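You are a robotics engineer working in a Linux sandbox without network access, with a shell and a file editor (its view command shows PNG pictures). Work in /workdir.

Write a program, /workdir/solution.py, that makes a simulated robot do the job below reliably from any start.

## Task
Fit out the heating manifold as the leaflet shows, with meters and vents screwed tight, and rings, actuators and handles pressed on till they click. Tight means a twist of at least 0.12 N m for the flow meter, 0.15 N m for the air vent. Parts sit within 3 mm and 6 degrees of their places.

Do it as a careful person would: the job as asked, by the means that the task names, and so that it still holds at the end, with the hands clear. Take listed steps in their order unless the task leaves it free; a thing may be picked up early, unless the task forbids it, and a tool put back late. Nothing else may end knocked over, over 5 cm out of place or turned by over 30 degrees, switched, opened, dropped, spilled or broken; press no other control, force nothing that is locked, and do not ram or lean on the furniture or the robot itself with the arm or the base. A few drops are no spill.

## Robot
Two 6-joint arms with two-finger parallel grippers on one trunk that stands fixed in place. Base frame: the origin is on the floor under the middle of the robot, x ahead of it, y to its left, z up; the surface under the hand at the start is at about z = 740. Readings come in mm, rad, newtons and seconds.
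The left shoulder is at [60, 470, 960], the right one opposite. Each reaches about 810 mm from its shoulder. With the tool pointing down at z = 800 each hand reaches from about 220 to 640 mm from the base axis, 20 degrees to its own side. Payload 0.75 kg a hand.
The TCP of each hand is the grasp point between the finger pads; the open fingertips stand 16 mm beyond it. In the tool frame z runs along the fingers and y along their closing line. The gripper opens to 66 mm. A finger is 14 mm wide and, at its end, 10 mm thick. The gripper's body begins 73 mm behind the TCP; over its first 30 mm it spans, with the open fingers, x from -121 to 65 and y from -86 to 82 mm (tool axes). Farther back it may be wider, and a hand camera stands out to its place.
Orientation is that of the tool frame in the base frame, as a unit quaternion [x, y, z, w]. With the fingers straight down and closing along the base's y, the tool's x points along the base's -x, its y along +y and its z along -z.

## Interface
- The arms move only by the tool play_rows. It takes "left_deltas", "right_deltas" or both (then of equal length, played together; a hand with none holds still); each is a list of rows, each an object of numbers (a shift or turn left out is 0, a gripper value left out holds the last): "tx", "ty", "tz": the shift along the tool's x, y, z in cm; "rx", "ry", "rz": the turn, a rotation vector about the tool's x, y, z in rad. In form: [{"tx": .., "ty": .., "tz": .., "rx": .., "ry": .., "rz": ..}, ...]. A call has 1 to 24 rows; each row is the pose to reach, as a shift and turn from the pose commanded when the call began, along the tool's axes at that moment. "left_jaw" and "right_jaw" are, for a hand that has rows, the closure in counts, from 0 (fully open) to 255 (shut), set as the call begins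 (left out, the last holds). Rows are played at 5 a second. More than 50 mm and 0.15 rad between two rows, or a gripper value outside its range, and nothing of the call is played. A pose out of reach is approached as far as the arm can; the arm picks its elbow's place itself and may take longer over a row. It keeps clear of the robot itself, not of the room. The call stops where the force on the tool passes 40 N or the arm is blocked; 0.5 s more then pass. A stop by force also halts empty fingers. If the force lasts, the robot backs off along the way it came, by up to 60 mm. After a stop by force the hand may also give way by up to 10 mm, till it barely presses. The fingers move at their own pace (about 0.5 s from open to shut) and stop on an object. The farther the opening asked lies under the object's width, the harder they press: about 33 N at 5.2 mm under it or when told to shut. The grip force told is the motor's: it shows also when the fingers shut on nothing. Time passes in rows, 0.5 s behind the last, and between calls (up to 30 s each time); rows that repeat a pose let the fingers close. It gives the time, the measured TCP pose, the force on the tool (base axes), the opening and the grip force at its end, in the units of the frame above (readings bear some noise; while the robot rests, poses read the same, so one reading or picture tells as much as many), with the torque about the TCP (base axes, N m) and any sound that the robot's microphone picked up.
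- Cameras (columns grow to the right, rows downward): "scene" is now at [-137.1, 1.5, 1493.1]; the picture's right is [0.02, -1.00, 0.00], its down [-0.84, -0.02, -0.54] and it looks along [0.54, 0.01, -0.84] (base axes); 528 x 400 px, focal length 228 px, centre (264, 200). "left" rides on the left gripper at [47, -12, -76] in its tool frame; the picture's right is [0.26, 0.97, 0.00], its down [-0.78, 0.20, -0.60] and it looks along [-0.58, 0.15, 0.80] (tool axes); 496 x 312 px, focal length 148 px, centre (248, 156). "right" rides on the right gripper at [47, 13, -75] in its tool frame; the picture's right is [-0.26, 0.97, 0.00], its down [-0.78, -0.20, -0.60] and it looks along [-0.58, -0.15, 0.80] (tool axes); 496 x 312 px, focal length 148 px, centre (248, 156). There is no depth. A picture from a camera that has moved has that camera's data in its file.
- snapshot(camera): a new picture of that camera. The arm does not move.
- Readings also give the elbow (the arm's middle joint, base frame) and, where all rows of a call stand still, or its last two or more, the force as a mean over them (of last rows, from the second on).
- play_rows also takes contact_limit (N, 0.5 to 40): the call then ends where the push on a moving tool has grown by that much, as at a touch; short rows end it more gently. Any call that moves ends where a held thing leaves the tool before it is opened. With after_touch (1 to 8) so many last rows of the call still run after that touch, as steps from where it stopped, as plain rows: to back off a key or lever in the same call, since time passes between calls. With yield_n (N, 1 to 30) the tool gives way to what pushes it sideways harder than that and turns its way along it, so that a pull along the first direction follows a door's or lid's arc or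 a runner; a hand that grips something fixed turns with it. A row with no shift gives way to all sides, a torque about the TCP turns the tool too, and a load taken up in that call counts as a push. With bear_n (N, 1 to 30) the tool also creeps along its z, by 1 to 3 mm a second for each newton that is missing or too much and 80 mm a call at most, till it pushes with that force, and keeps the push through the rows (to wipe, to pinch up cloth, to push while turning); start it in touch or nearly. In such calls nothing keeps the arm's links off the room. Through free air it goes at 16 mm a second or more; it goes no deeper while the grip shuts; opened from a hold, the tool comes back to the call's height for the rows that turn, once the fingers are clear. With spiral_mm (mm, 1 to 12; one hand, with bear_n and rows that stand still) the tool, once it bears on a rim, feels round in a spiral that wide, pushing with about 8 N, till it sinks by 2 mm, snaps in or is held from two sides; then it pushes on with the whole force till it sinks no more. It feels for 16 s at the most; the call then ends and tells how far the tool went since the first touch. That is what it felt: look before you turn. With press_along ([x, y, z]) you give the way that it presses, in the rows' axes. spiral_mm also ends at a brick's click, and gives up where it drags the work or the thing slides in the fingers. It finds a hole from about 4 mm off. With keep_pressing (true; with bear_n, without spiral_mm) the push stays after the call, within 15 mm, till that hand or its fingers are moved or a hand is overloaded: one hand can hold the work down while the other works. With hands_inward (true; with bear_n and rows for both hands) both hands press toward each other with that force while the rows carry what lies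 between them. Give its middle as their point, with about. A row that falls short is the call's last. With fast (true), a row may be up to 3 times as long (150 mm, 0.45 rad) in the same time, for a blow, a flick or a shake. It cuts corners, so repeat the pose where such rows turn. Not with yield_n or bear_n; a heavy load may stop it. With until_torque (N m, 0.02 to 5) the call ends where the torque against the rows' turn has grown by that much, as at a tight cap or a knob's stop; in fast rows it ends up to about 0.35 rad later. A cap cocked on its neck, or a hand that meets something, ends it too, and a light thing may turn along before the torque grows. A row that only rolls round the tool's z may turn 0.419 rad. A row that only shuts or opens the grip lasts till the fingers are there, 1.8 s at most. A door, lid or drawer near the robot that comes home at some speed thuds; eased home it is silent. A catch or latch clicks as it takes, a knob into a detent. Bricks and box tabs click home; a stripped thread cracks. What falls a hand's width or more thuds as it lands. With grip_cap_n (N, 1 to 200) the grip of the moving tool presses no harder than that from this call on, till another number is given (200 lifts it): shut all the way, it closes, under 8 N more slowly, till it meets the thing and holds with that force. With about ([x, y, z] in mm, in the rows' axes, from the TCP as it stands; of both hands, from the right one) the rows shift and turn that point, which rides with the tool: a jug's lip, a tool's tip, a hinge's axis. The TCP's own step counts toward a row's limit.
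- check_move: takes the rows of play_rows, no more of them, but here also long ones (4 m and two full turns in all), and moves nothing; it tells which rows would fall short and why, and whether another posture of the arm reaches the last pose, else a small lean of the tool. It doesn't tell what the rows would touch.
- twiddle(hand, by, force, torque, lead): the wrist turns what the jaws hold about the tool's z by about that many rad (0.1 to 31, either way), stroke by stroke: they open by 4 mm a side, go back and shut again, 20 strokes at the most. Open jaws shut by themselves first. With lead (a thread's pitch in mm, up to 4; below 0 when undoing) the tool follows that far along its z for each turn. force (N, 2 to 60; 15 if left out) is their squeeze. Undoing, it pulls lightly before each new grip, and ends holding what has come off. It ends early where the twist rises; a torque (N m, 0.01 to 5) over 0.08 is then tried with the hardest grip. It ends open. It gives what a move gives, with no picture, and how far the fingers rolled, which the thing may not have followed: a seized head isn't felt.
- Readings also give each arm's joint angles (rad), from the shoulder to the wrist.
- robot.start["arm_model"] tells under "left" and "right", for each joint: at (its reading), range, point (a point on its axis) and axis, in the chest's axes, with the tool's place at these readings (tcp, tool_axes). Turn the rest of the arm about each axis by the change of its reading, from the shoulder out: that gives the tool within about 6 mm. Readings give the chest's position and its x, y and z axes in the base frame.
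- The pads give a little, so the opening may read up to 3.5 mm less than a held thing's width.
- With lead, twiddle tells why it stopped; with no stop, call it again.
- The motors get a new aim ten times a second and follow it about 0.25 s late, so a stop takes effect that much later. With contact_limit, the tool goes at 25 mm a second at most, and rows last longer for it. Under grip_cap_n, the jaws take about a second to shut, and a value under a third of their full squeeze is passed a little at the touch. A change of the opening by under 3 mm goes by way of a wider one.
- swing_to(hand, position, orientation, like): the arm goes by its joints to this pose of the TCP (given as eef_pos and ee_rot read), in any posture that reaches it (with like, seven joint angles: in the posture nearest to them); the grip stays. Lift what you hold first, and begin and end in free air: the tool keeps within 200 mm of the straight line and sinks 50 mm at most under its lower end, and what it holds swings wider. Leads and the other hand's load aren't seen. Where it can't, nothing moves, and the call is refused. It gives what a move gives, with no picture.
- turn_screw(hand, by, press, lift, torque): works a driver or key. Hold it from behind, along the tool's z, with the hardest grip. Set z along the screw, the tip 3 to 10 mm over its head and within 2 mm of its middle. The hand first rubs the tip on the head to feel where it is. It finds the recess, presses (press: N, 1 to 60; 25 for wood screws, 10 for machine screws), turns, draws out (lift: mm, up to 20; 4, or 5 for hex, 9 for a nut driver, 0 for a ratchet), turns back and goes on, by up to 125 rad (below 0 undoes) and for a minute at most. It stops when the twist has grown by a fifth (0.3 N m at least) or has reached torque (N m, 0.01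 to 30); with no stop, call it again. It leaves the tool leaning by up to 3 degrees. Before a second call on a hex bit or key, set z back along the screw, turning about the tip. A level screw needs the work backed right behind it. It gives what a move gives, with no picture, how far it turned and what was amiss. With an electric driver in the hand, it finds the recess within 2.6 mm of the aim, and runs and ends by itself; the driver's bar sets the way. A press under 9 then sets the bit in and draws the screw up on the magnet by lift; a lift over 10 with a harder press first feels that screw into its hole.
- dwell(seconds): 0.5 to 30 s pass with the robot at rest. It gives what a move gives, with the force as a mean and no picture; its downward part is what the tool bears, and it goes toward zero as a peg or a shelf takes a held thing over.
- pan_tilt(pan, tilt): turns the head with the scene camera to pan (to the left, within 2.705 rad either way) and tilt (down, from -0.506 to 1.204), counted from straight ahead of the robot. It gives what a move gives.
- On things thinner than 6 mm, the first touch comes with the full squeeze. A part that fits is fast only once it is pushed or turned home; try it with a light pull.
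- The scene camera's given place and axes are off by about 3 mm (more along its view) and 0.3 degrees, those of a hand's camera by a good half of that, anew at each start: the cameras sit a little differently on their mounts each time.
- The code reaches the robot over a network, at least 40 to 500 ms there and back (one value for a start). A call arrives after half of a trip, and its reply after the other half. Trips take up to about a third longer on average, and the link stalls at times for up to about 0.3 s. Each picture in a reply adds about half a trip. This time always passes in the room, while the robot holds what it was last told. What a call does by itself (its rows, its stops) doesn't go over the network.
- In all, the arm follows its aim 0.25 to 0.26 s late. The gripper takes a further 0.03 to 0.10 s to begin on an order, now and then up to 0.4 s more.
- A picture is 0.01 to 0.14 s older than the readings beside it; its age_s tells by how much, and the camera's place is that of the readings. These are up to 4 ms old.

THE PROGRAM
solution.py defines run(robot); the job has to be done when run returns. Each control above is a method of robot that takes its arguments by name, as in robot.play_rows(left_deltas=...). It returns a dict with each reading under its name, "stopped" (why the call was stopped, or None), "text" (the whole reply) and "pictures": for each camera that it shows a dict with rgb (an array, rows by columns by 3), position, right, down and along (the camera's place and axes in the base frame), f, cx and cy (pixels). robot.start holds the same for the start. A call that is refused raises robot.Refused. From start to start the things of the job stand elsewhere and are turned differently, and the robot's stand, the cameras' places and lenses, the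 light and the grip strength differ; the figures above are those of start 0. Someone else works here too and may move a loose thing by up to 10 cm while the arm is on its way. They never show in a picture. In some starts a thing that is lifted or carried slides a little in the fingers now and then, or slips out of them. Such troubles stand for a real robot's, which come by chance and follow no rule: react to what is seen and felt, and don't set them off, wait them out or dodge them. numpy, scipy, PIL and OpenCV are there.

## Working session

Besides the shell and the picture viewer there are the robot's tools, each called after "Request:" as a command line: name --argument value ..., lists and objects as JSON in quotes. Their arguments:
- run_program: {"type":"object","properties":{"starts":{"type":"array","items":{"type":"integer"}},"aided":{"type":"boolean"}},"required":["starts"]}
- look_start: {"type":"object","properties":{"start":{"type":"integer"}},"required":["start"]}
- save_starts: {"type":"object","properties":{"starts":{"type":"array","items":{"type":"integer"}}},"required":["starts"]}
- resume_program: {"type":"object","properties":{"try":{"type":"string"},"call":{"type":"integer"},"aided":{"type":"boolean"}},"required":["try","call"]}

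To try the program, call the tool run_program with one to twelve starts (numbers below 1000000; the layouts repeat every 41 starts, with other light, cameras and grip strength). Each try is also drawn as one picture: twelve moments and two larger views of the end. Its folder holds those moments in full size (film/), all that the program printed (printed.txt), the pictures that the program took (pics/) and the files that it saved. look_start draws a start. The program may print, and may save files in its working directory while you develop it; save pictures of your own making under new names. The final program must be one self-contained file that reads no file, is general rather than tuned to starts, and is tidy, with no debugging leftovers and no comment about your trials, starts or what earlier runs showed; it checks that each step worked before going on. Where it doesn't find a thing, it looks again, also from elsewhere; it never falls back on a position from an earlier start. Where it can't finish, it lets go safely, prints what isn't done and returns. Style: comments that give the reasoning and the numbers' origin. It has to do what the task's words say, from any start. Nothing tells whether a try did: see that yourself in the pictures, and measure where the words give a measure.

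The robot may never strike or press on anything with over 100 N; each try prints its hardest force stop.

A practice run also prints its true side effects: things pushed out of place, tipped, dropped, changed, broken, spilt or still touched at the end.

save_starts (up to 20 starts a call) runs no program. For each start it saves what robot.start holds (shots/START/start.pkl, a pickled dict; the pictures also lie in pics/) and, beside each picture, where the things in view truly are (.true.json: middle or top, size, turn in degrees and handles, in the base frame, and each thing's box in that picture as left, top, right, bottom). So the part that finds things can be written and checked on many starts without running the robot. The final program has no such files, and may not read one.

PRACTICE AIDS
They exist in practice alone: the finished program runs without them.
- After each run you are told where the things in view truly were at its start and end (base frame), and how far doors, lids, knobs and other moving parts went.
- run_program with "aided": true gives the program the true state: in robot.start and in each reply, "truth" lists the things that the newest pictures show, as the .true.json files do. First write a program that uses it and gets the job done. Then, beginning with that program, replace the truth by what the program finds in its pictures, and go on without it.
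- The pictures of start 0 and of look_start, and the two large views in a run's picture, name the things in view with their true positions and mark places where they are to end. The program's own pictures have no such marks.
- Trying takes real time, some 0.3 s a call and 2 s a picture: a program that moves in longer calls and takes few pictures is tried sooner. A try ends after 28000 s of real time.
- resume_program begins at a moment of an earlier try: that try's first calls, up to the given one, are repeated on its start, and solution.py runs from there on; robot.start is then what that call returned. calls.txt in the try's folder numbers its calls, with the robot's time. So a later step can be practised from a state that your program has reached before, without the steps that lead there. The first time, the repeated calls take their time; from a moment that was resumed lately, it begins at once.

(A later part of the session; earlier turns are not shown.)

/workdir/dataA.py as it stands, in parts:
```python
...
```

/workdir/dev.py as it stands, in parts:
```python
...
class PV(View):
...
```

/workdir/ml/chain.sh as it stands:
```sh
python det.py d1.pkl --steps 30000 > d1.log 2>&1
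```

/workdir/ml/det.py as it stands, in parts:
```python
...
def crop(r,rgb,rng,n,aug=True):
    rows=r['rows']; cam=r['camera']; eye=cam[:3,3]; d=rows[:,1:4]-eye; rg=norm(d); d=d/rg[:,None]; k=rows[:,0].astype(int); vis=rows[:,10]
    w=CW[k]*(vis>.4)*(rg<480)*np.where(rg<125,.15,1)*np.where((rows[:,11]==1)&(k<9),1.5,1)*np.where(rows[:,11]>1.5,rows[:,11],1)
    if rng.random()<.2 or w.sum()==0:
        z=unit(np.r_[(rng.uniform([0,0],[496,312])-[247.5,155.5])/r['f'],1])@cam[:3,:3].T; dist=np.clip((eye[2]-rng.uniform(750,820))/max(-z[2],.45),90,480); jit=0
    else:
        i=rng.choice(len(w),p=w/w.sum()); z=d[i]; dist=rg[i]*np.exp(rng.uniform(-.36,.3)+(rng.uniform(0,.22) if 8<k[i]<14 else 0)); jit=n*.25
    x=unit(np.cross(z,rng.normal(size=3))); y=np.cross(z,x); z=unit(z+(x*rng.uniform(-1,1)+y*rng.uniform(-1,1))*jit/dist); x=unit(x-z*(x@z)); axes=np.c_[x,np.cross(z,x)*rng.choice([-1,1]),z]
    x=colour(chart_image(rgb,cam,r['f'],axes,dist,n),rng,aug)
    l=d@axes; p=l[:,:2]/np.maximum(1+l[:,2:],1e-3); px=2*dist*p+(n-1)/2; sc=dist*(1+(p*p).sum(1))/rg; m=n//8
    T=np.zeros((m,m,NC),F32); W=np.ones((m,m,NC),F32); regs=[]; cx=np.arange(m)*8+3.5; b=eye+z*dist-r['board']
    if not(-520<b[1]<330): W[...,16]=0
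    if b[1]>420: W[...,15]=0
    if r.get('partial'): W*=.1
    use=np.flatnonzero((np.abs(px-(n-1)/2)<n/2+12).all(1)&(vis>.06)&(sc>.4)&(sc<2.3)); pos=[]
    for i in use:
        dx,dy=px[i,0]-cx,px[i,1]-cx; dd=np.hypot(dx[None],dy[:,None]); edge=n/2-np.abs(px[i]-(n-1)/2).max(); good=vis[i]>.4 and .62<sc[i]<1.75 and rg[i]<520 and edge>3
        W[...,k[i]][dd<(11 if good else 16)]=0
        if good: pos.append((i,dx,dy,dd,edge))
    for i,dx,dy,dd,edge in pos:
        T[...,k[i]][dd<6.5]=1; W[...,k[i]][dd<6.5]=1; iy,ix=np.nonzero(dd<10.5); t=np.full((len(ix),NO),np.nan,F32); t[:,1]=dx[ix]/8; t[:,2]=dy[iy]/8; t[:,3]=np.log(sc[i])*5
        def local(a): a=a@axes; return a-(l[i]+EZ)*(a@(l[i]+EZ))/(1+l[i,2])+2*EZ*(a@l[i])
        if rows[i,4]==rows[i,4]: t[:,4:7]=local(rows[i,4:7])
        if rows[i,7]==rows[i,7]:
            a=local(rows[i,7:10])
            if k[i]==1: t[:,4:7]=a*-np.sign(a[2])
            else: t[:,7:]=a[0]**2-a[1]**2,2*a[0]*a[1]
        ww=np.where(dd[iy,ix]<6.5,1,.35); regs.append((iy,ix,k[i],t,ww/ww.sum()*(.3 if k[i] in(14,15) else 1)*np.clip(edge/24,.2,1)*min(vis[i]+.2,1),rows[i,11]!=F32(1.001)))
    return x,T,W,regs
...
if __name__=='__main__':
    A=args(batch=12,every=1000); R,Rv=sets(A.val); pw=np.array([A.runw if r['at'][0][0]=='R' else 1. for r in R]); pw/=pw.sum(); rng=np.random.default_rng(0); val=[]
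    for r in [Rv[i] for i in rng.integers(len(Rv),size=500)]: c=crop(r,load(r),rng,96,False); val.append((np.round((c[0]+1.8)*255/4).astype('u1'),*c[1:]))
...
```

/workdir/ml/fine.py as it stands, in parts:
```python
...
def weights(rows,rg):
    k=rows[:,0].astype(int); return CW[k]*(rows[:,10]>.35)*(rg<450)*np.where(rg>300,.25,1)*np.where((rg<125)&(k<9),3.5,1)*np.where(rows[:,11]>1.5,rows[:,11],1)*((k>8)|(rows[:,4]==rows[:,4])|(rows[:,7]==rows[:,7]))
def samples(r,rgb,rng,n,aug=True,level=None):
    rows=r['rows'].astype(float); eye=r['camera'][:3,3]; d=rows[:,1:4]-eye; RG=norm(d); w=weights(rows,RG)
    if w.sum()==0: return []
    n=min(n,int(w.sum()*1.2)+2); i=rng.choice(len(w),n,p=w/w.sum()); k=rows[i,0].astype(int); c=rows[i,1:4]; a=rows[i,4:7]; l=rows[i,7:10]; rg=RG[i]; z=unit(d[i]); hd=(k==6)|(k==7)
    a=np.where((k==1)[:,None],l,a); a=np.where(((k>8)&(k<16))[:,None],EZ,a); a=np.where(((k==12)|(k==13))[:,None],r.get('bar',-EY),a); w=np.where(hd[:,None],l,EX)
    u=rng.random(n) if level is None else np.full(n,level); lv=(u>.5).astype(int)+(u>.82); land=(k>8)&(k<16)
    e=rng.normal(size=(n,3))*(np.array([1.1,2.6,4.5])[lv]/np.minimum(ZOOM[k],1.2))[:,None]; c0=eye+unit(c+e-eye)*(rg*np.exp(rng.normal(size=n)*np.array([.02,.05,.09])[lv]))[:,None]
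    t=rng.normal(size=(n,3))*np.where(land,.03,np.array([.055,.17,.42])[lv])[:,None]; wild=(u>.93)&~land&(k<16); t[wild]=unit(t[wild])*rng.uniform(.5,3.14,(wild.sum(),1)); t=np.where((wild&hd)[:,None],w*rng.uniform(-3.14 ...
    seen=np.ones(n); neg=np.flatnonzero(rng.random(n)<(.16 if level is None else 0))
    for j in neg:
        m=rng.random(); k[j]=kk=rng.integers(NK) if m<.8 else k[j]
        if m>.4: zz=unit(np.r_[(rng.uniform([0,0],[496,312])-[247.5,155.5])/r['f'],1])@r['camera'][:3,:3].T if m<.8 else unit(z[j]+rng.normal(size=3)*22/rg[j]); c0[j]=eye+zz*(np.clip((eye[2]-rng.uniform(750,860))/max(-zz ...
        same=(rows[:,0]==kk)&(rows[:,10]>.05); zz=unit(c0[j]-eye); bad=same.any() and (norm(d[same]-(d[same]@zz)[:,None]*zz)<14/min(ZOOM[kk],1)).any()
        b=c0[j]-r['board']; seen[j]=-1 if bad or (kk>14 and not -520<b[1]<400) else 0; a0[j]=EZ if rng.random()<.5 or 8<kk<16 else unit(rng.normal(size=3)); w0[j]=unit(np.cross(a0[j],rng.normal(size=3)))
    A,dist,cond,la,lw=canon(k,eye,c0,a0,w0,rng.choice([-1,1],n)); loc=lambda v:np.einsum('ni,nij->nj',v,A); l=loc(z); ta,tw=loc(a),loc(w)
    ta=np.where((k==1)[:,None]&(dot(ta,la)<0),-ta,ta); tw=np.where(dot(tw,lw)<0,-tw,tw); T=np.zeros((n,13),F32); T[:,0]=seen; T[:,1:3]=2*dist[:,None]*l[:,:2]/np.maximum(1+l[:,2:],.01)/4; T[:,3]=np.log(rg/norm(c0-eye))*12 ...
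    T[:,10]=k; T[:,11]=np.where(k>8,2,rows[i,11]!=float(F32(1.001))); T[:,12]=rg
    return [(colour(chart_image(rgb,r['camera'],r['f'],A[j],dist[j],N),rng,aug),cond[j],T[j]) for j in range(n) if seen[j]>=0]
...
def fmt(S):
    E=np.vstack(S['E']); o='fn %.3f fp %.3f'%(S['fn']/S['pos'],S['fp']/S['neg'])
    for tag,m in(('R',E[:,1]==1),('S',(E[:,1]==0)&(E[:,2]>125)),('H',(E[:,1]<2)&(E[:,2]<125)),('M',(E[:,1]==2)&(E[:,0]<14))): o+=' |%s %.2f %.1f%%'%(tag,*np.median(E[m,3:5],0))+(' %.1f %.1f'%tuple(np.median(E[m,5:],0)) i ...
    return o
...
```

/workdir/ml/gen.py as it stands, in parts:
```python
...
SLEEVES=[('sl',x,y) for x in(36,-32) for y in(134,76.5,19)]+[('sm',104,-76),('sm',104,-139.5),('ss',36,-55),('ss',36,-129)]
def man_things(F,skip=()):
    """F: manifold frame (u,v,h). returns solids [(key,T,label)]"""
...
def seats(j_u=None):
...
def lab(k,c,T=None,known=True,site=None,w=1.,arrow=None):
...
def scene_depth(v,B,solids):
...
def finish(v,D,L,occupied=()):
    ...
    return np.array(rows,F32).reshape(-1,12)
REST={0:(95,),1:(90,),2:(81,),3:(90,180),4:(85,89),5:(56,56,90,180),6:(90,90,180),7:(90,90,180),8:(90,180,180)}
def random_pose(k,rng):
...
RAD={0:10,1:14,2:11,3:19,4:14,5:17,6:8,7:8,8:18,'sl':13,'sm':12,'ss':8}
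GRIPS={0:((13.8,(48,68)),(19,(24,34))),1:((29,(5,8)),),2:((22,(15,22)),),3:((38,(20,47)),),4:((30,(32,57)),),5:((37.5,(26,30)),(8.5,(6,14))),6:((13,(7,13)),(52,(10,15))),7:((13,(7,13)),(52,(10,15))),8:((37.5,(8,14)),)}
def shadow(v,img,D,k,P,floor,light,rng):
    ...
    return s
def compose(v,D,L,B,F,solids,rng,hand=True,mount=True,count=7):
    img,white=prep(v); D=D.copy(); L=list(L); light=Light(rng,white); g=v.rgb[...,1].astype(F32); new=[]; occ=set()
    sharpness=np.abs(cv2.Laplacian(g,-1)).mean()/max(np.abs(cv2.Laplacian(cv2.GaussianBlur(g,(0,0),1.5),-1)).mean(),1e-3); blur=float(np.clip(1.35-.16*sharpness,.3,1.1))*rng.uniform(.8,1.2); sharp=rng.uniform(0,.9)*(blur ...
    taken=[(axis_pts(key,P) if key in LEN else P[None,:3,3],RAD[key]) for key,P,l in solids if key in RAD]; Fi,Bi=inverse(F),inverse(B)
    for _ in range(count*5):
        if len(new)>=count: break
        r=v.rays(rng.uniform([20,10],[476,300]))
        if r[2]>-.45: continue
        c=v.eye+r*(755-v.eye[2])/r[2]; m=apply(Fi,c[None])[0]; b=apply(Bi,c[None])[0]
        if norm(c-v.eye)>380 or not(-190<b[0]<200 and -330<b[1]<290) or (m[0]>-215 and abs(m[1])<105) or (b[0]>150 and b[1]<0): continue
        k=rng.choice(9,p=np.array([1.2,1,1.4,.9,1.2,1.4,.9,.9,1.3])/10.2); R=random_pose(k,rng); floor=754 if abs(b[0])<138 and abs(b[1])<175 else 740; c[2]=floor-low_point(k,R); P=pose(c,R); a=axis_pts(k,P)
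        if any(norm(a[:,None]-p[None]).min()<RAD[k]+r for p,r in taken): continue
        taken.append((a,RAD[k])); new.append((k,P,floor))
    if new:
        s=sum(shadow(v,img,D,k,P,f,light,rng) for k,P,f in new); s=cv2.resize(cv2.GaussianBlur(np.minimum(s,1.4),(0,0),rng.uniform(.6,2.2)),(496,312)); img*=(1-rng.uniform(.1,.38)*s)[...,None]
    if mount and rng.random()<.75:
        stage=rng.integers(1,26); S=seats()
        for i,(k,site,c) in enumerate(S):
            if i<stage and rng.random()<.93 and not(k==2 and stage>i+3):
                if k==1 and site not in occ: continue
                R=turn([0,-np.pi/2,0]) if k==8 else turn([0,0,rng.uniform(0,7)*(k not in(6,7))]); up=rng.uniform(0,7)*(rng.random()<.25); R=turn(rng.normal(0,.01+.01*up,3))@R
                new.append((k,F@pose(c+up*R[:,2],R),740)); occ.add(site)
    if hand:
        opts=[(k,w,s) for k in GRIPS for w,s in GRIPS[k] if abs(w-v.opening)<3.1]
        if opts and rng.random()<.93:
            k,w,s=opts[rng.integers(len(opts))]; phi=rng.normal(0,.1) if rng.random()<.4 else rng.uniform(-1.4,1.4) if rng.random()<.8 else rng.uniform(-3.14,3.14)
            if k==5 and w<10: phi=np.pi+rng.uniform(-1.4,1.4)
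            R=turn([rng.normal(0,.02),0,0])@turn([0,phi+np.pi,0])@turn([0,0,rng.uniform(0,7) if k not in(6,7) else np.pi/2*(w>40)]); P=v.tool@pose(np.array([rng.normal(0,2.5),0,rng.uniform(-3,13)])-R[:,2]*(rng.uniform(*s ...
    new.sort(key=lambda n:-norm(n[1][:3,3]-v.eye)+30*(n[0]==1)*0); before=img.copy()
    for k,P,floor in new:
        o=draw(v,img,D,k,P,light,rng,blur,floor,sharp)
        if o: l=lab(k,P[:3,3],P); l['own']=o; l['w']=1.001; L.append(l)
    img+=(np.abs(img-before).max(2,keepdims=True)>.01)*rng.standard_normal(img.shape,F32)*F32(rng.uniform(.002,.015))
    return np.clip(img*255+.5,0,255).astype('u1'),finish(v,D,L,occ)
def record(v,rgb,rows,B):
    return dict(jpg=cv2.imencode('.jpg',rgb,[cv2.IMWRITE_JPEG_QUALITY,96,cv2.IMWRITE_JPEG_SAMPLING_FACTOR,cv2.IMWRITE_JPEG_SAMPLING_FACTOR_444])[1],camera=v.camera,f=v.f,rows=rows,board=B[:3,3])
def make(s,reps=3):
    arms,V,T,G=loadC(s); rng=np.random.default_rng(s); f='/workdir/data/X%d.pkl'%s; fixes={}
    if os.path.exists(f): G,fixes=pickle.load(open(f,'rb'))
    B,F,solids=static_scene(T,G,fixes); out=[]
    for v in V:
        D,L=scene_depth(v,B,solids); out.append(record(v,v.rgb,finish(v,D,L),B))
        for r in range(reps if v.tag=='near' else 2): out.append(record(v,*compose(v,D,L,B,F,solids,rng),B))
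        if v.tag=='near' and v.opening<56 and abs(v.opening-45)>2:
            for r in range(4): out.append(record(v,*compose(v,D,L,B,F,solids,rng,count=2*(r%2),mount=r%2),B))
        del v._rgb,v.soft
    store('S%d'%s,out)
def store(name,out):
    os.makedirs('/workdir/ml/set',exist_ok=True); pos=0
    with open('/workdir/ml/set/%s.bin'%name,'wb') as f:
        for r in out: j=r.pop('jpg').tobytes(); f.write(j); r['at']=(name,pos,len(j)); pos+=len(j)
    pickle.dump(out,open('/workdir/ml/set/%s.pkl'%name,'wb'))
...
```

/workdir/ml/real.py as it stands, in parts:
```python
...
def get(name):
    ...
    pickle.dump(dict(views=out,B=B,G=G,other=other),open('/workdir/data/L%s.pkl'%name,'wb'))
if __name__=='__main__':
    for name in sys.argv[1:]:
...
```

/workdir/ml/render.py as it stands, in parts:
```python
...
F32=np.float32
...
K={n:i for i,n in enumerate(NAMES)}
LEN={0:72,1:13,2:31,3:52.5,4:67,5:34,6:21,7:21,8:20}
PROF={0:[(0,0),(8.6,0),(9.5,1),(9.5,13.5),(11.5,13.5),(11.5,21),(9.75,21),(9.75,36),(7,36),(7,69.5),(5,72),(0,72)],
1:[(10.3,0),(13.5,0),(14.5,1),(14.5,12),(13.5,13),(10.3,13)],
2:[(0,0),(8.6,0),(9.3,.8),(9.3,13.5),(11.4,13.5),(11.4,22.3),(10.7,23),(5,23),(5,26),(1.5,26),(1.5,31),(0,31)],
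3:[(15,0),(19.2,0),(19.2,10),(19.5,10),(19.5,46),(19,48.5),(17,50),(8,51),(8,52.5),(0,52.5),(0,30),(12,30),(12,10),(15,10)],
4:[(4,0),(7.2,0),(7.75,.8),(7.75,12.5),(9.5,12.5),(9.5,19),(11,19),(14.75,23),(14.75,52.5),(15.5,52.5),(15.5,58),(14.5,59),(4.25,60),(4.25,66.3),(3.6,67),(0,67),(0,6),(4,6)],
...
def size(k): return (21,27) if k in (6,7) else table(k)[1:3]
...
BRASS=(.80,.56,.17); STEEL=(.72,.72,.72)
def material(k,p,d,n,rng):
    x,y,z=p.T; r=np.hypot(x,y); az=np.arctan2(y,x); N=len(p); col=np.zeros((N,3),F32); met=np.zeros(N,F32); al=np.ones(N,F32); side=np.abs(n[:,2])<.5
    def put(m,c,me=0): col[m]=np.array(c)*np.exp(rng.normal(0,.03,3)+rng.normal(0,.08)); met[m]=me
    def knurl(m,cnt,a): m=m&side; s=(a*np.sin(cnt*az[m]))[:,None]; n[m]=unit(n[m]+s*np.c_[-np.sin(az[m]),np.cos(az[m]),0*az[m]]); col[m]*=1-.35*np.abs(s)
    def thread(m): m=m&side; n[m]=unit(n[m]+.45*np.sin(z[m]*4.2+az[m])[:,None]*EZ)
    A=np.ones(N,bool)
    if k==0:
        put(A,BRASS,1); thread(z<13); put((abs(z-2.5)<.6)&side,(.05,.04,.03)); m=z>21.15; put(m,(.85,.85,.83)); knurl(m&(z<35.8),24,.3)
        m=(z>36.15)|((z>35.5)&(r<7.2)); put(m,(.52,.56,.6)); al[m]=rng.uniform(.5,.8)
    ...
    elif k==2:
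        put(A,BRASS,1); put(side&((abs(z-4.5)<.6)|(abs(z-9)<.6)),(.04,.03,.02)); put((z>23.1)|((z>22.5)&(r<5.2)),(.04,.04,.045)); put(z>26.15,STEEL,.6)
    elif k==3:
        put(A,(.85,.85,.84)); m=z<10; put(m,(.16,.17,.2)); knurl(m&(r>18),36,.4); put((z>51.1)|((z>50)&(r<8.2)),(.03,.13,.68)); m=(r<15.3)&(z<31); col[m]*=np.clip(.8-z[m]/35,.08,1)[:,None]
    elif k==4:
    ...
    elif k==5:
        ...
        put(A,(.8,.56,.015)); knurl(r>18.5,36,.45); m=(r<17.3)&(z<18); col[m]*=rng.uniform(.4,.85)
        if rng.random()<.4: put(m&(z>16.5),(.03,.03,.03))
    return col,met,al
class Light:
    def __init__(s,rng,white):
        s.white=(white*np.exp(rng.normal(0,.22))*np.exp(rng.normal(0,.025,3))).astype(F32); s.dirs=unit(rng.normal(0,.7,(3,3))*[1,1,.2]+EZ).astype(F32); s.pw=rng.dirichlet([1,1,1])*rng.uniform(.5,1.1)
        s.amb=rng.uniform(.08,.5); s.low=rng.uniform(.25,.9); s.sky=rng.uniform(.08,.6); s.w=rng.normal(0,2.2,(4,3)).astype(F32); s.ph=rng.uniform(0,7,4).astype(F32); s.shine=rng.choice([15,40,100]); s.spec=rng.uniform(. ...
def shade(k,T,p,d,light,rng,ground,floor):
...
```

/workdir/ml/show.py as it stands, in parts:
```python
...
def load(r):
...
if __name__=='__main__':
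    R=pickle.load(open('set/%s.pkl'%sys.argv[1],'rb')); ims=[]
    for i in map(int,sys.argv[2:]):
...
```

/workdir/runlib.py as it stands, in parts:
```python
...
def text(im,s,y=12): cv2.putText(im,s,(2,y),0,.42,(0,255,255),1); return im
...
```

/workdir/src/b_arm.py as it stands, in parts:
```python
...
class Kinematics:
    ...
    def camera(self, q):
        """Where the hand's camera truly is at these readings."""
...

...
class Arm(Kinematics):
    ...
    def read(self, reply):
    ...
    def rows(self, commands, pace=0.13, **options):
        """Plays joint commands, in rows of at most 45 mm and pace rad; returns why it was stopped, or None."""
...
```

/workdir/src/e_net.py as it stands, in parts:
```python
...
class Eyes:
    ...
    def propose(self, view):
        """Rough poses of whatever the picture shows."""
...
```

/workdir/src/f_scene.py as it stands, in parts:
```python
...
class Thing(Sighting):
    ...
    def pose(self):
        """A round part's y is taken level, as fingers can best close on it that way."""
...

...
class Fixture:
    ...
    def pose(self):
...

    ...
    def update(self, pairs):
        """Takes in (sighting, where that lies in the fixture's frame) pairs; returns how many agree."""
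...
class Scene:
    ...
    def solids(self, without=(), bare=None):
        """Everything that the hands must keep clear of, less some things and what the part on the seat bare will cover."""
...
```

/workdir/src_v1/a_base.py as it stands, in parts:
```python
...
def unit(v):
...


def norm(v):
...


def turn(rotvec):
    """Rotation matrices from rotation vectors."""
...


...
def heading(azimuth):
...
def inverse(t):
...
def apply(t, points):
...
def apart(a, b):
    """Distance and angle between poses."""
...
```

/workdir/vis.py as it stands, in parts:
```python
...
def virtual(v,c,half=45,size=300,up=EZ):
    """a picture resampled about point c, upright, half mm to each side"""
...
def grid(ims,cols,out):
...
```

View /workdir/v/a.png

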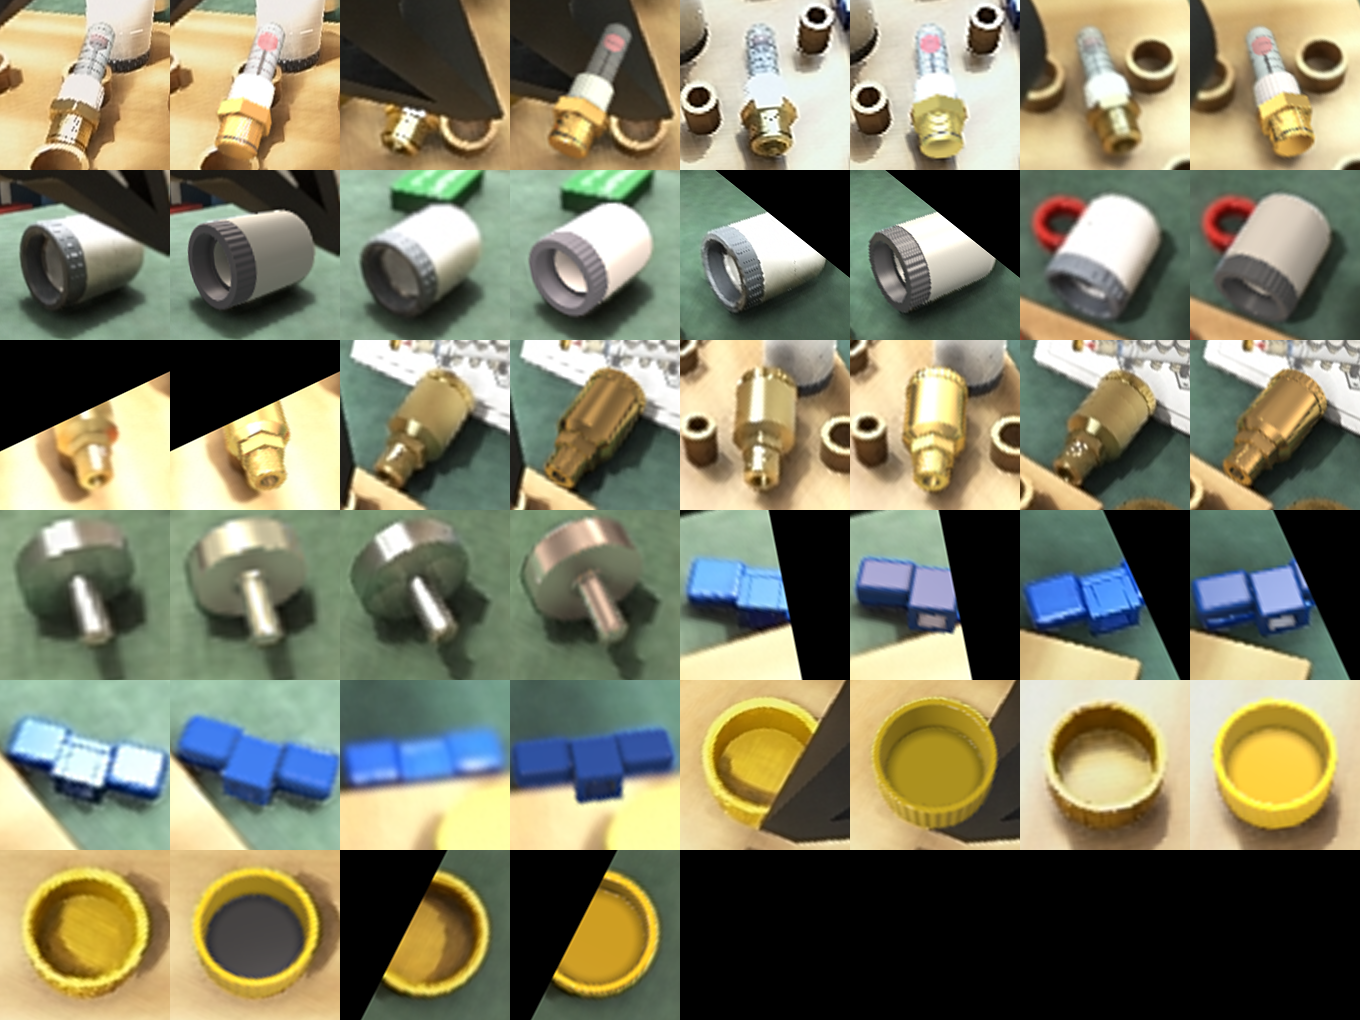

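```bash
cd /workdir/ml; python - <<'E'
s=open('render.py').read()
s=s.replace("PROF={0:[(0,0),(8.6,0),","PROF={0:[(0,8),(4.4,8),(4.4,.6),(5,0),(8.2,0),")
s=s.replace("2:[(0,0),(8.6,0),(9.3,.8),","2:[(0,9),(4.5,9),(4.5,.8),(5.3,0),(7.8,0),(8.8,.5),(9.3,1.5),")
s=s.replace("(0,52.5),(0,30),(12,30),(12,10),(15,10)]","(0,52.5),(0,11),(15,11)]")
s=s.replace("put(A,BRASS,1); thread(z<13); put(","put(A,BRASS,1); col[(r<4.7)&(z<9)&(z>.7)]*=.15; thread((z<13)&(r>8)); put(")
s=s.replace("put(A,BRASS,1); put(side&((abs(z-4.5)<.6)|(abs(z-9)<.6)),(.04,.03,.02));","put(A,BRASS,1); col[(r<4.8)&(z<10)&(z>.8)]*=.12; put(side&(r>8)&((abs(z-4.5)<.6)|(abs(z-9)<.6)),(.04,.03,.02));")
s=s.replace("m=(r<15.3)&(z<31); col[m]*=np.clip(.8-z[m]/35,.08,1)[:,None]","m=(r<15.3)&(z<13); col[m]*=rng.uniform(.25,.8)")
s=s.replace("        if rng.random()<.4: put(m&(z>16.5),(.03,.03,.03))\n","")
s=s.replace("s.sky=rng.uniform(.08,.6)","s.sky=np.exp(rng.uniform(-3.2,-.5))").replace("s.rough=rng.uniform(.02,.3)","s.rough=np.exp(rng.uniform(-4,-1.2))").replace("s.spec=rng.uniform(.5,5)","s.spec=rng.uniform(.5,7)")
open('render.py','w').write(s)
s=open('gen.py').read()
s=s.replace("2:(81,),3:(90,180)","2:(81,81,147),3:(90,90,180)")
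s=s.replace("def compose(v,D,L,B,F,solids,rng,hand=True,mount=True,count=7):","def compose(v,D,L,B,F,solids,rng,hand=True,mount=True,count=7,used=()):")
s=s.replace("new=[]; occ=set()","new=[]; occ=set(used)")
s=s.replace("not(-190<b[0]<200 and -330<b[1]<290) or (m[0]>-215 and abs(m[1])<105) or (b[0]>150 and b[1]<0): continue","not(-190<b[0]<200 and -590<b[1]<290) or (abs(abs(m[0])-85)<45 and abs(m[1])<125) or (b[0]>150 and b[1]<0): continue")
s=s.replace("        if any(norm(a[:,None]-p[None])","        if m[0]>-235 and abs(m[1])<105 and 2*c[2]-2*floor>38: continue\n        if any(norm(a[:,None]-p[None])")
s=s.replace("if i<stage and rng.random()<.93 and not(k==2 and stage>i+3):","if i<stage and rng.random()<.93 and not(k==2 and stage>i+3) and site not in used:")
s=s.replace("up=rng.uniform(0,7)*(rng.random()<.25); R=turn(rng.normal(0,.01+.01*up,3))@R\n","up=rng.uniform(0,7)*(rng.random()<.25); R=turn(rng.normal(0,.01+.01*up,3))@R\n                if i>stage-4 and rng.random()<.3: up=rng.uniform(5,14); R0=R; R=turn(rng.normal(0,.2,3))@R; c=c+(R[:,2]-R0[:,2])*(LEN[k]/2-up)\n")
# in the hand: slid parts too
s=s.replace("GRIPS={0:((13.8,(48,68)),(19,(24,34))),1:((29,(5,8)),),2:((22,(15,22)),),3:((38,(20,47)),),4:((30,(32,57)),),5:((37.5,(26,30)),(8.5,(6,14))),6:((13,(7,13)),(52,(10,15))),7:((13,(7,13)),(52,(10,15))),8:((37.5,(8,14)),)}",
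"GRIPS={0:((13.8,(40,74)),(19,(20,38))),1:((29,(4,10)),),2:((22,(12,25)),(22,(14,22))),3:((38,(12,50)),),4:((30,(25,60)),),5:((37.5,(24,33)),(8.5,(4,16))),6:((13,(6,16)),(52,(10,15))),7:((13,(6,16)),(52,(10,15))),8:((37.5,(5,16)),)}")
s=s.replace("rng.uniform(-1.4,1.4) if rng.random()<.8 else rng.uniform(-3.14,3.14)","rng.uniform(-1.4,1.4) if rng.random()<.65 else rng.uniform(-3.14,3.14)")
s=s.replace("np.array([rng.normal(0,2.5),0,rng.uniform(-3,13)])","np.array([rng.normal(0,3.2),0,rng.uniform(-3,17)])")
s=s[:s.index("def make(s,reps=3)")]+s[s.index("def store(name,out)"):s.index("if __name__")]
open('gen.py','w').write(s)
E
cat > build.py <<'E'
"""training sets from the labels of real.py: python build.py names..."""
from gen import *
import real
from e_net import Eyes
E=real.E
def ml(k,P): return P@pose(np.zeros(3),turn(np.pi/2*EZ)) if k in(6,7) else P
SITES=seats()
def hard(v,rows):
    out=[]
    for s in E.propose(v):
        if s.mark in(9,10,11,12,13,14): continue
        same=rows[(rows[:,0]==s.mark)]; z=unit(s.middle-v.eye); d=same[:,1:4]-v.eye
        if not(len(same) and (norm(d-(d@z)[:,None]*z)<(22 if s.mark<9 else 60)).any()): out.append([s.mark,*s.middle,*s.axis,*s.wing,s.evidence])
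    return np.array(out,F32).reshape(-1,11)
def make(name):
    V=real.get(name)[0]; A=pickle.load(open('/workdir/data/L%s.pkl'%name,'rb')); rng=np.random.default_rng(int(time.time())); G=A['G']; B=A['B']@pose([0,0,-740]); out=[]; seen=[]; full=name.isdigit(); nh=0
    for v,l in zip(V,A['views']):
        v.camera,v.tool=l['camera'],l['tool']; v.eye=v.camera[:3,3]; F=l['M']; solids=[]; used=set(); weak=[]
        # a run that went round in circles shows the same again and again
        key=(v.camera,len(l['parts']),l['hand'] is not None)
        if sum(a[1:]==key[1:] and apart(a[0],key[0])[0]<12 and apart(a[0],key[0])[1]<.12 for a in seen)>=(2 if l['hand'] else 1): continue
        seen.append(key)
        for k,P,f in l['parts']+([l['hand']] if l['hand'] else []):
            P=ml(k,P); held=l['hand'] is not None and P is not None and norm(P[:3,3]-l['hand'][1][:3,3])<1e-6; m=apply(inverse(F),P[None,:3,3])[0]
            sat=[site for kk,site,c in SITES if kk==k and norm((m-c)[:2])<(12 if k==8 else 7) and -4<m[2]-c[2]<9 and not held]; used|=set(sat)
            odd=f==2 and not sat and (abs(P[2,2])<.99 or P[2,2]<0)
            a=lab(k,P[:3,3],P,f==2,w=.251 if f==0 else 3. if held else 2. if odd else 1.); solids.append((k,P,a))
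        for t in A['other']:
            if 'pack' in t['name']: solids.append((None,None,lab(K['pack'],apply(G,[t['centre']])[0])))
            else:
                a=t['yaw']*DEG; e,b=heading(np.array(a)),heading(np.array(a+np.pi/2))
                for sg in(-1,1): solids.append((None,None,lab(K['corner'],apply(G,[np.array(t['centre'])*[1,1,0]+e*210*sg-b*96.5+740*EZ])[0],arrow=G[:3,:3]@e*-sg,w=.3)))
        for key,x,y in SLEEVES:
            L=size(key)[0]; solids.append((key,B@pose([x,y,754+L/2]),lab(K['sleeve'],apply(B,[[x,y,754+L]])[0])))
        for key,P,a in man_things(F): solids.append((key,P,a and lab(a[0],a[1],site=a[2])))
        D,L=scene_depth(v,B,solids); rows=finish(v,D,L,used); H=hard(v,rows); nh+=len(H)
        def rec(rgb,rows,real_):
            rows[rows[:,11]==F32(.251),10]=np.minimum(rows[rows[:,11]==F32(.251),10],.2); r=record(v,rgb,rows,B); r.update(bar=F[:3,0],hard=H if real_ else H[:0],real=real_,leaf=any('leaflet' in t['name'] for t in A['other'])); out.append(r)
        rec(v.rgb,rows,True)
        near=v.tag=='near'
        for r in range((3 if near else 2) if full else 1): rec(*compose(v,D,L,B,F,solids,rng,hand=full,used=used),False)
        if full and near and v.opening<56 and abs(v.opening-45)>2:
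            for r in range(5): rec(*compose(v,D,L,B,F,solids,rng,count=2*(r%2),mount=r%2),False)
        del v._rgb,v.soft
    store(('S' if full else 'R')+name,out); return len(V),len(out),nh
if __name__=='__main__':
    for s in sys.argv[1:]: t=time.time(); print(s,make(s),round(time.time()-t),flush=True)
E
tail -3 /tmp/r2.log | cut -c1-200; tail -1 /tmp/r1.log; python build.py 027_start133; sed -i "s/R=pickle.load(open('set\/%s.pkl'/R=pickle.load(open('\/workdir\/ml\/set\/%s.pkl'/" show.py; python show.py R027_start133 250 251 330 331 380 381
```

```text
027_start131 239 states 68 unresolved [(8, 90, 2)] chi 0.2 out 0.00 cam sd [0.04 0.03 0.03 0.05 0.07 0.06] hand [ 2  0 72]
027_start132 494 states 47 unresolved [] chi 0.1 out 0.00 cam sd [0.04 0.04 0.03 0.05 0.06 0.05] hand [ 0  0 38]
027_start133 229 states 88 unresolved [] chi 0.2 out 0.00 cam sd [0.04 0.04 0.03 0.06 0.06 0.07] hand [ 0  0 68]
125 120 states 20 unresolved [] chi 0.3 out 0.00 cam sd [0.04 0.04 0.03 0.04 0.05 0.05] hand [0 0 1]
027_start133 (229, 438, 835) 40
```

View /workdir/v/a.png

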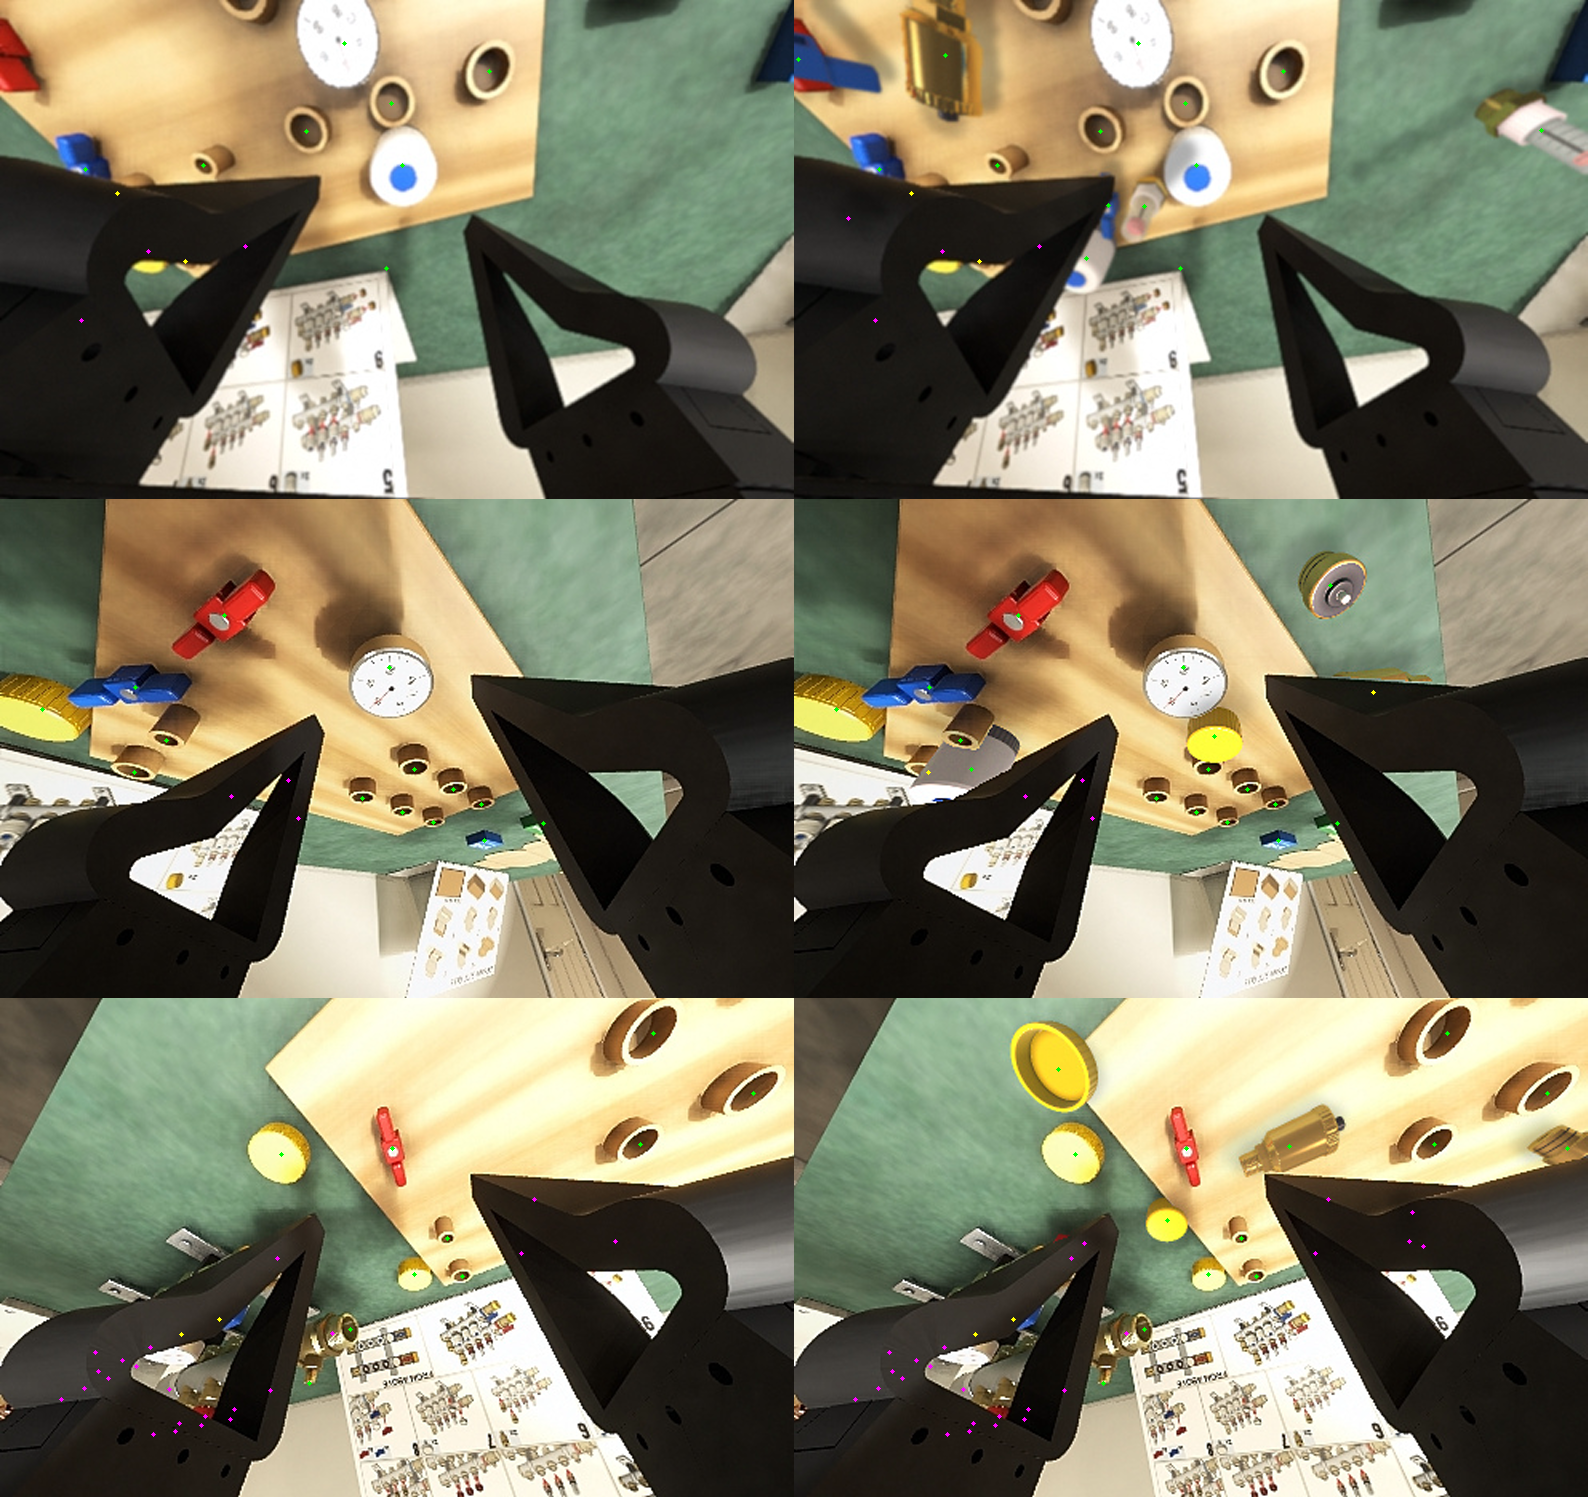

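```bash
cd /workdir/ml; cat > hn.py <<'E'
from show import *
from vis import *
from runlib import text
C=[]
for n in sys.argv[1:]:
    for r in pickle.load(open('set/%s.pkl'%n,'rb')): C+=[(h[10],r,h) for h in r['hard']]
print(np.bincount([int(c[2][0]) for c in C]),np.bincount([int(c[2][0]) for c in C if c[0]>1]))
C=[c for c in C if c[2][0]<9]; C.sort(key=lambda c:-c[0]); ims=[]
for e,r,h in C[:60]:
    v=PV(dict(camera=r['camera'],f=r['f'],rgb=load(r))); ims.append(text(virtual(v,h[1:4].astype(float),40,130).rgb,'%d %.1f'%(h[0],e)))
grid(ims,12,'/workdir/v/a.png')
E
python hn.py R027_start133
```

```text
[ 43  39  79  65  72 155  17  24  14   0   0   0   0   0   0   4 323] [ 1  1 10  4 10 10  2  1  0  0  0  0  0  0  0  0 55]
```

View /workdir/v/a.png

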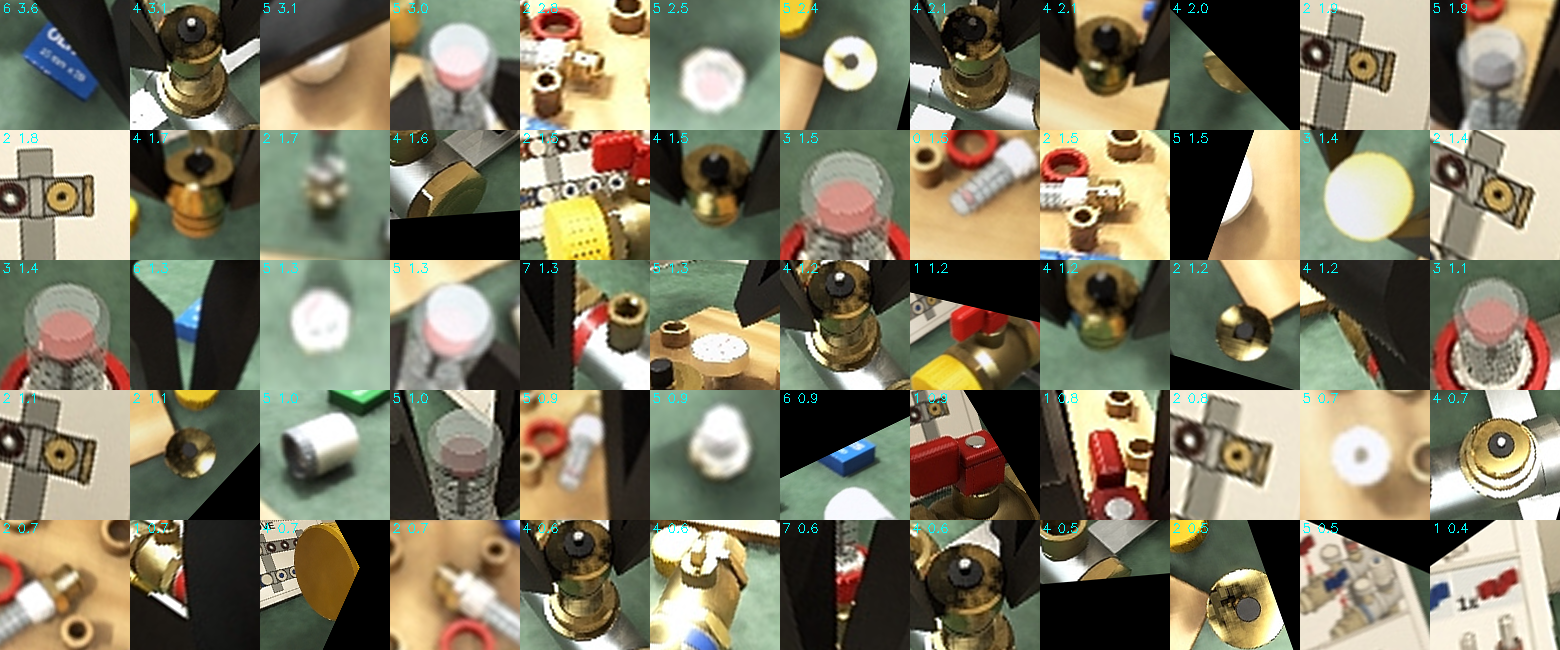

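```bash
cd /workdir/ml; R=$(ls ../runs | grep -E '^02[567]_' | grep -v 027_start133); (nohup python build.py $R $(seq 116 125) > /tmp/b1.log 2>&1 &); (nohup python build.py $(seq 100 115) > /tmp/b2.log 2>&1 &)
python - <<'E'
s=open('fine.py').read()
s=s.replace("neg=np.flatnonzero(rng.random(n)<(.16 if level is None else 0))","H=r.get('hard',()); neg=np.flatnonzero(rng.random(n)<((.26 if len(H) else .11) if level is None else 0))")
s=s.replace("""        m=rng.random(); k[j]=kk""","""        if len(H) and rng.random()<.65:
            p=np.exp(np.minimum(H[:,10],2)*.5)*np.where(H[:,0]>14,.25,1); h=H[rng.choice(len(H),p=p/p.sum())].astype(float); k[j]=int(h[0]); c0[j]=h[1:4]+rng.normal(size=3)*2.5
            if norm(c0[j]-eye)<330 and rng.random()<.3 and h[3]<860: c0[j]=eye+(c0[j]-eye)*np.exp(rng.normal(0,.1))
            a0[j]=unit(h[4:7]+rng.normal(size=3)*.15) if k[j]!=15 else EZ; w0[j]=unit(h[7:10]+rng.normal(size=3)*.1); seen[j]=-1 if k[j]>14 and not(-520<(c0[j]-r['board'])[1]<330 and r['leaf']) else 0; continue
        m=rng.random(); k[j]=kk""")
s=s.replace("seen[j]=-1 if bad or (kk>14 and not -520<b[1]<400) else 0","seen[j]=-1 if bad or (kk>14 and not(-520<b[1]<400 and r['leaf'])) else 0")
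s=s.replace("*np.where(rows[:,11]>1.5,rows[:,11],1)*((k>8)","*np.where(rows[:,11]>1.5,rows[:,11]**.6,1)*((k>8)")
# wider guesses along the axis, as for a part that has slid in the fingers
s=s.replace("c0=eye+unit(c+e-eye)*","e+=np.nan_to_num(a)*(rng.normal(size=n)*7*(lv==2)*(k<9)*(rng.random(n)<.5))[:,None]; c0=eye+unit(c+e-eye)*")
s=s.replace("pw=np.array([A.runw if r['at'][0][0]=='R' else 1. for r in R])","pw=np.array([(A.runw if r['at'][0][0]=='R' else 1.)*(1.5 if r['real'] else 1) for r in R])")
s=s.replace("('H',(E[:,1]<2)&(E[:,2]<125))","('H',(E[:,1]==0)&(E[:,2]<125)),('HR',(E[:,1]==1)&(E[:,2]<125))")
open('fine.py','w').write(s)
s=open('det.py').read()
s=s.replace("""    if rng.random()<.2 or w.sum()==0:""","""    H=r.get('hard',())
    if len(H) and rng.random()<.3:
        p=np.exp(np.minimum(H[:,10],2)*.5)*np.where(H[:,0]>14,.25,1); h=H[rng.choice(len(H),p=p/p.sum())]; z=unit(h[1:4]-eye); dist=np.clip((eye[2]-775)*1.1*2/(1+max(-z[2],.5)),90,480)*np.exp(rng.uniform(-.2,.15)); jit=n*.2
    elif rng.random()<.15 or w.sum()==0:""")
s=s.replace("if not(-520<b[1]<330): W[...,16]=0","if not(-520<b[1]<330 and r['leaf']): W[...,16]=0")
s=s.replace("*np.where(rg<125,.15,1)*","*np.where(rg<125,.08,1)*")
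s=s.replace("pw=np.array([A.runw if r['at'][0][0]=='R' else 1. for r in R])","pw=np.array([(A.runw if r['at'][0][0]=='R' else 1.)*(1.5 if r['real'] else 1) for r in R])")
open('det.py','w').write(s)
E
cat chain.sh; tail -2 f1.log d1.log | cut -c1-260; ls -la *.pkl; cd ..; grep -n "" runs/027_start127/log.txt | sed -n '/569 p84/,/664 p102/p' | cut -c1-170
```

```text
python det.py d1.pkl --steps 30000 > d1.log 2>&1
-rw-r--r-- 1 agent agent 1011645 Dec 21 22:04 D.pkl
-rw-r--r-- 1 agent agent 1785464 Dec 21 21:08 F.pkl
-rw-r--r-- 1 agent agent 1011645 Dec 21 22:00 d1.pkl
-rw-r--r-- 1 agent agent 1785464 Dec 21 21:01 f1.pkl
-rw-r--r-- 1 agent agent 2786652 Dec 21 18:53 masks.pkl
-rw-r--r-- 1 agent agent 1304075 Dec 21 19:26 w1.pkl
130:[569 p84 t963 c50] the valve insert slipped out
131:[572 p85 t966 c51] valve insert on the blue bar at 0: the left arm goes for the valve insert at [627. 201. 755.]
132:[594 p88 t1000 c51] the place for the valve insert is taken
133:[599 p89 t1010 c52]    release w 21.7 slid [0.3 0.9] 0.7 true-est [ 4.7  5.8 -0.6] tilt 1 0
134:[603 p90 t1014 c52] valve insert on the blue bar at 0: the left arm goes for the valve insert at [477. 277. 755.]
135:[620 p93 t1039 c53]    release w 21.5 slid [-0.3 -0.1] 0.3 true-est [8.4 5.2 0.8] tilt 0 0
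136:[622 p93 t1042 c53] valve insert on the blue bar at 0: the right arm goes for the valve insert at [344.  10. 770.]
137:[641 p96 t1075 c54]    aim marks 3 [ 440.83 -398.89  269.53] w 21.7 slid [-0.8  0.5] 0.1 true-est [11.5  6.  -0.1] tilt 0 0
138:[643 p97 t1077 c54]    aim marks 3 [ 440.87 -398.88  269.49] w 21.7 slid [-1.   0.3] 1.0 true-est [11.3  5.8 -0.4] tilt 0 1
139:[649 p97 t1084 c54]    over left 19.5 F [-2. -1. -0.] w 21.7 slid [-1.   0.3] 1.0 true-est [11.2  5.7 -0.5] tilt 1 0
140:[650 p97 t1086 c54]    stage 7 left 7.1 F [1. 1. 1.] w 21.7 slid [-1.   0.3] 1.0 true-est [11.5  5.  -0.1] tilt 1 0
141:[651 p97 t1088 c54]    stage 0 left -0.2 F [-0.  0.  7.] w 21.7 slid [-1.   0.3] 1.0 true-est [11.3  5.   0.2] tilt 1 0
142:[651 p97 t1088 c54]    release w 21.7 slid [-1.   0.3] 1.0 true-est [11.3  5.   0.2] tilt 1 0
143:[655 p98 t1094 c54]    inspect seen 1.00 out -0.1 sd 1.8 off 0.2 tilt 6 [11.1  5.   0. ] 0
144:[655 p98 t1094 c54] DONE valve insert on the blue bar at 0 [11.1  5.   0. ] 0
145:[655 p98 t1094 c54] valve insert on the blue bar at -50: the right arm goes for the valve insert at [ 291. -129.  752.]
146:[659 p100 t1100 c55] the valve insert isn't where it was
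147:[664 p102 t1109 c55] no valve insert could be got attail: option used in invalid context -- 2
```

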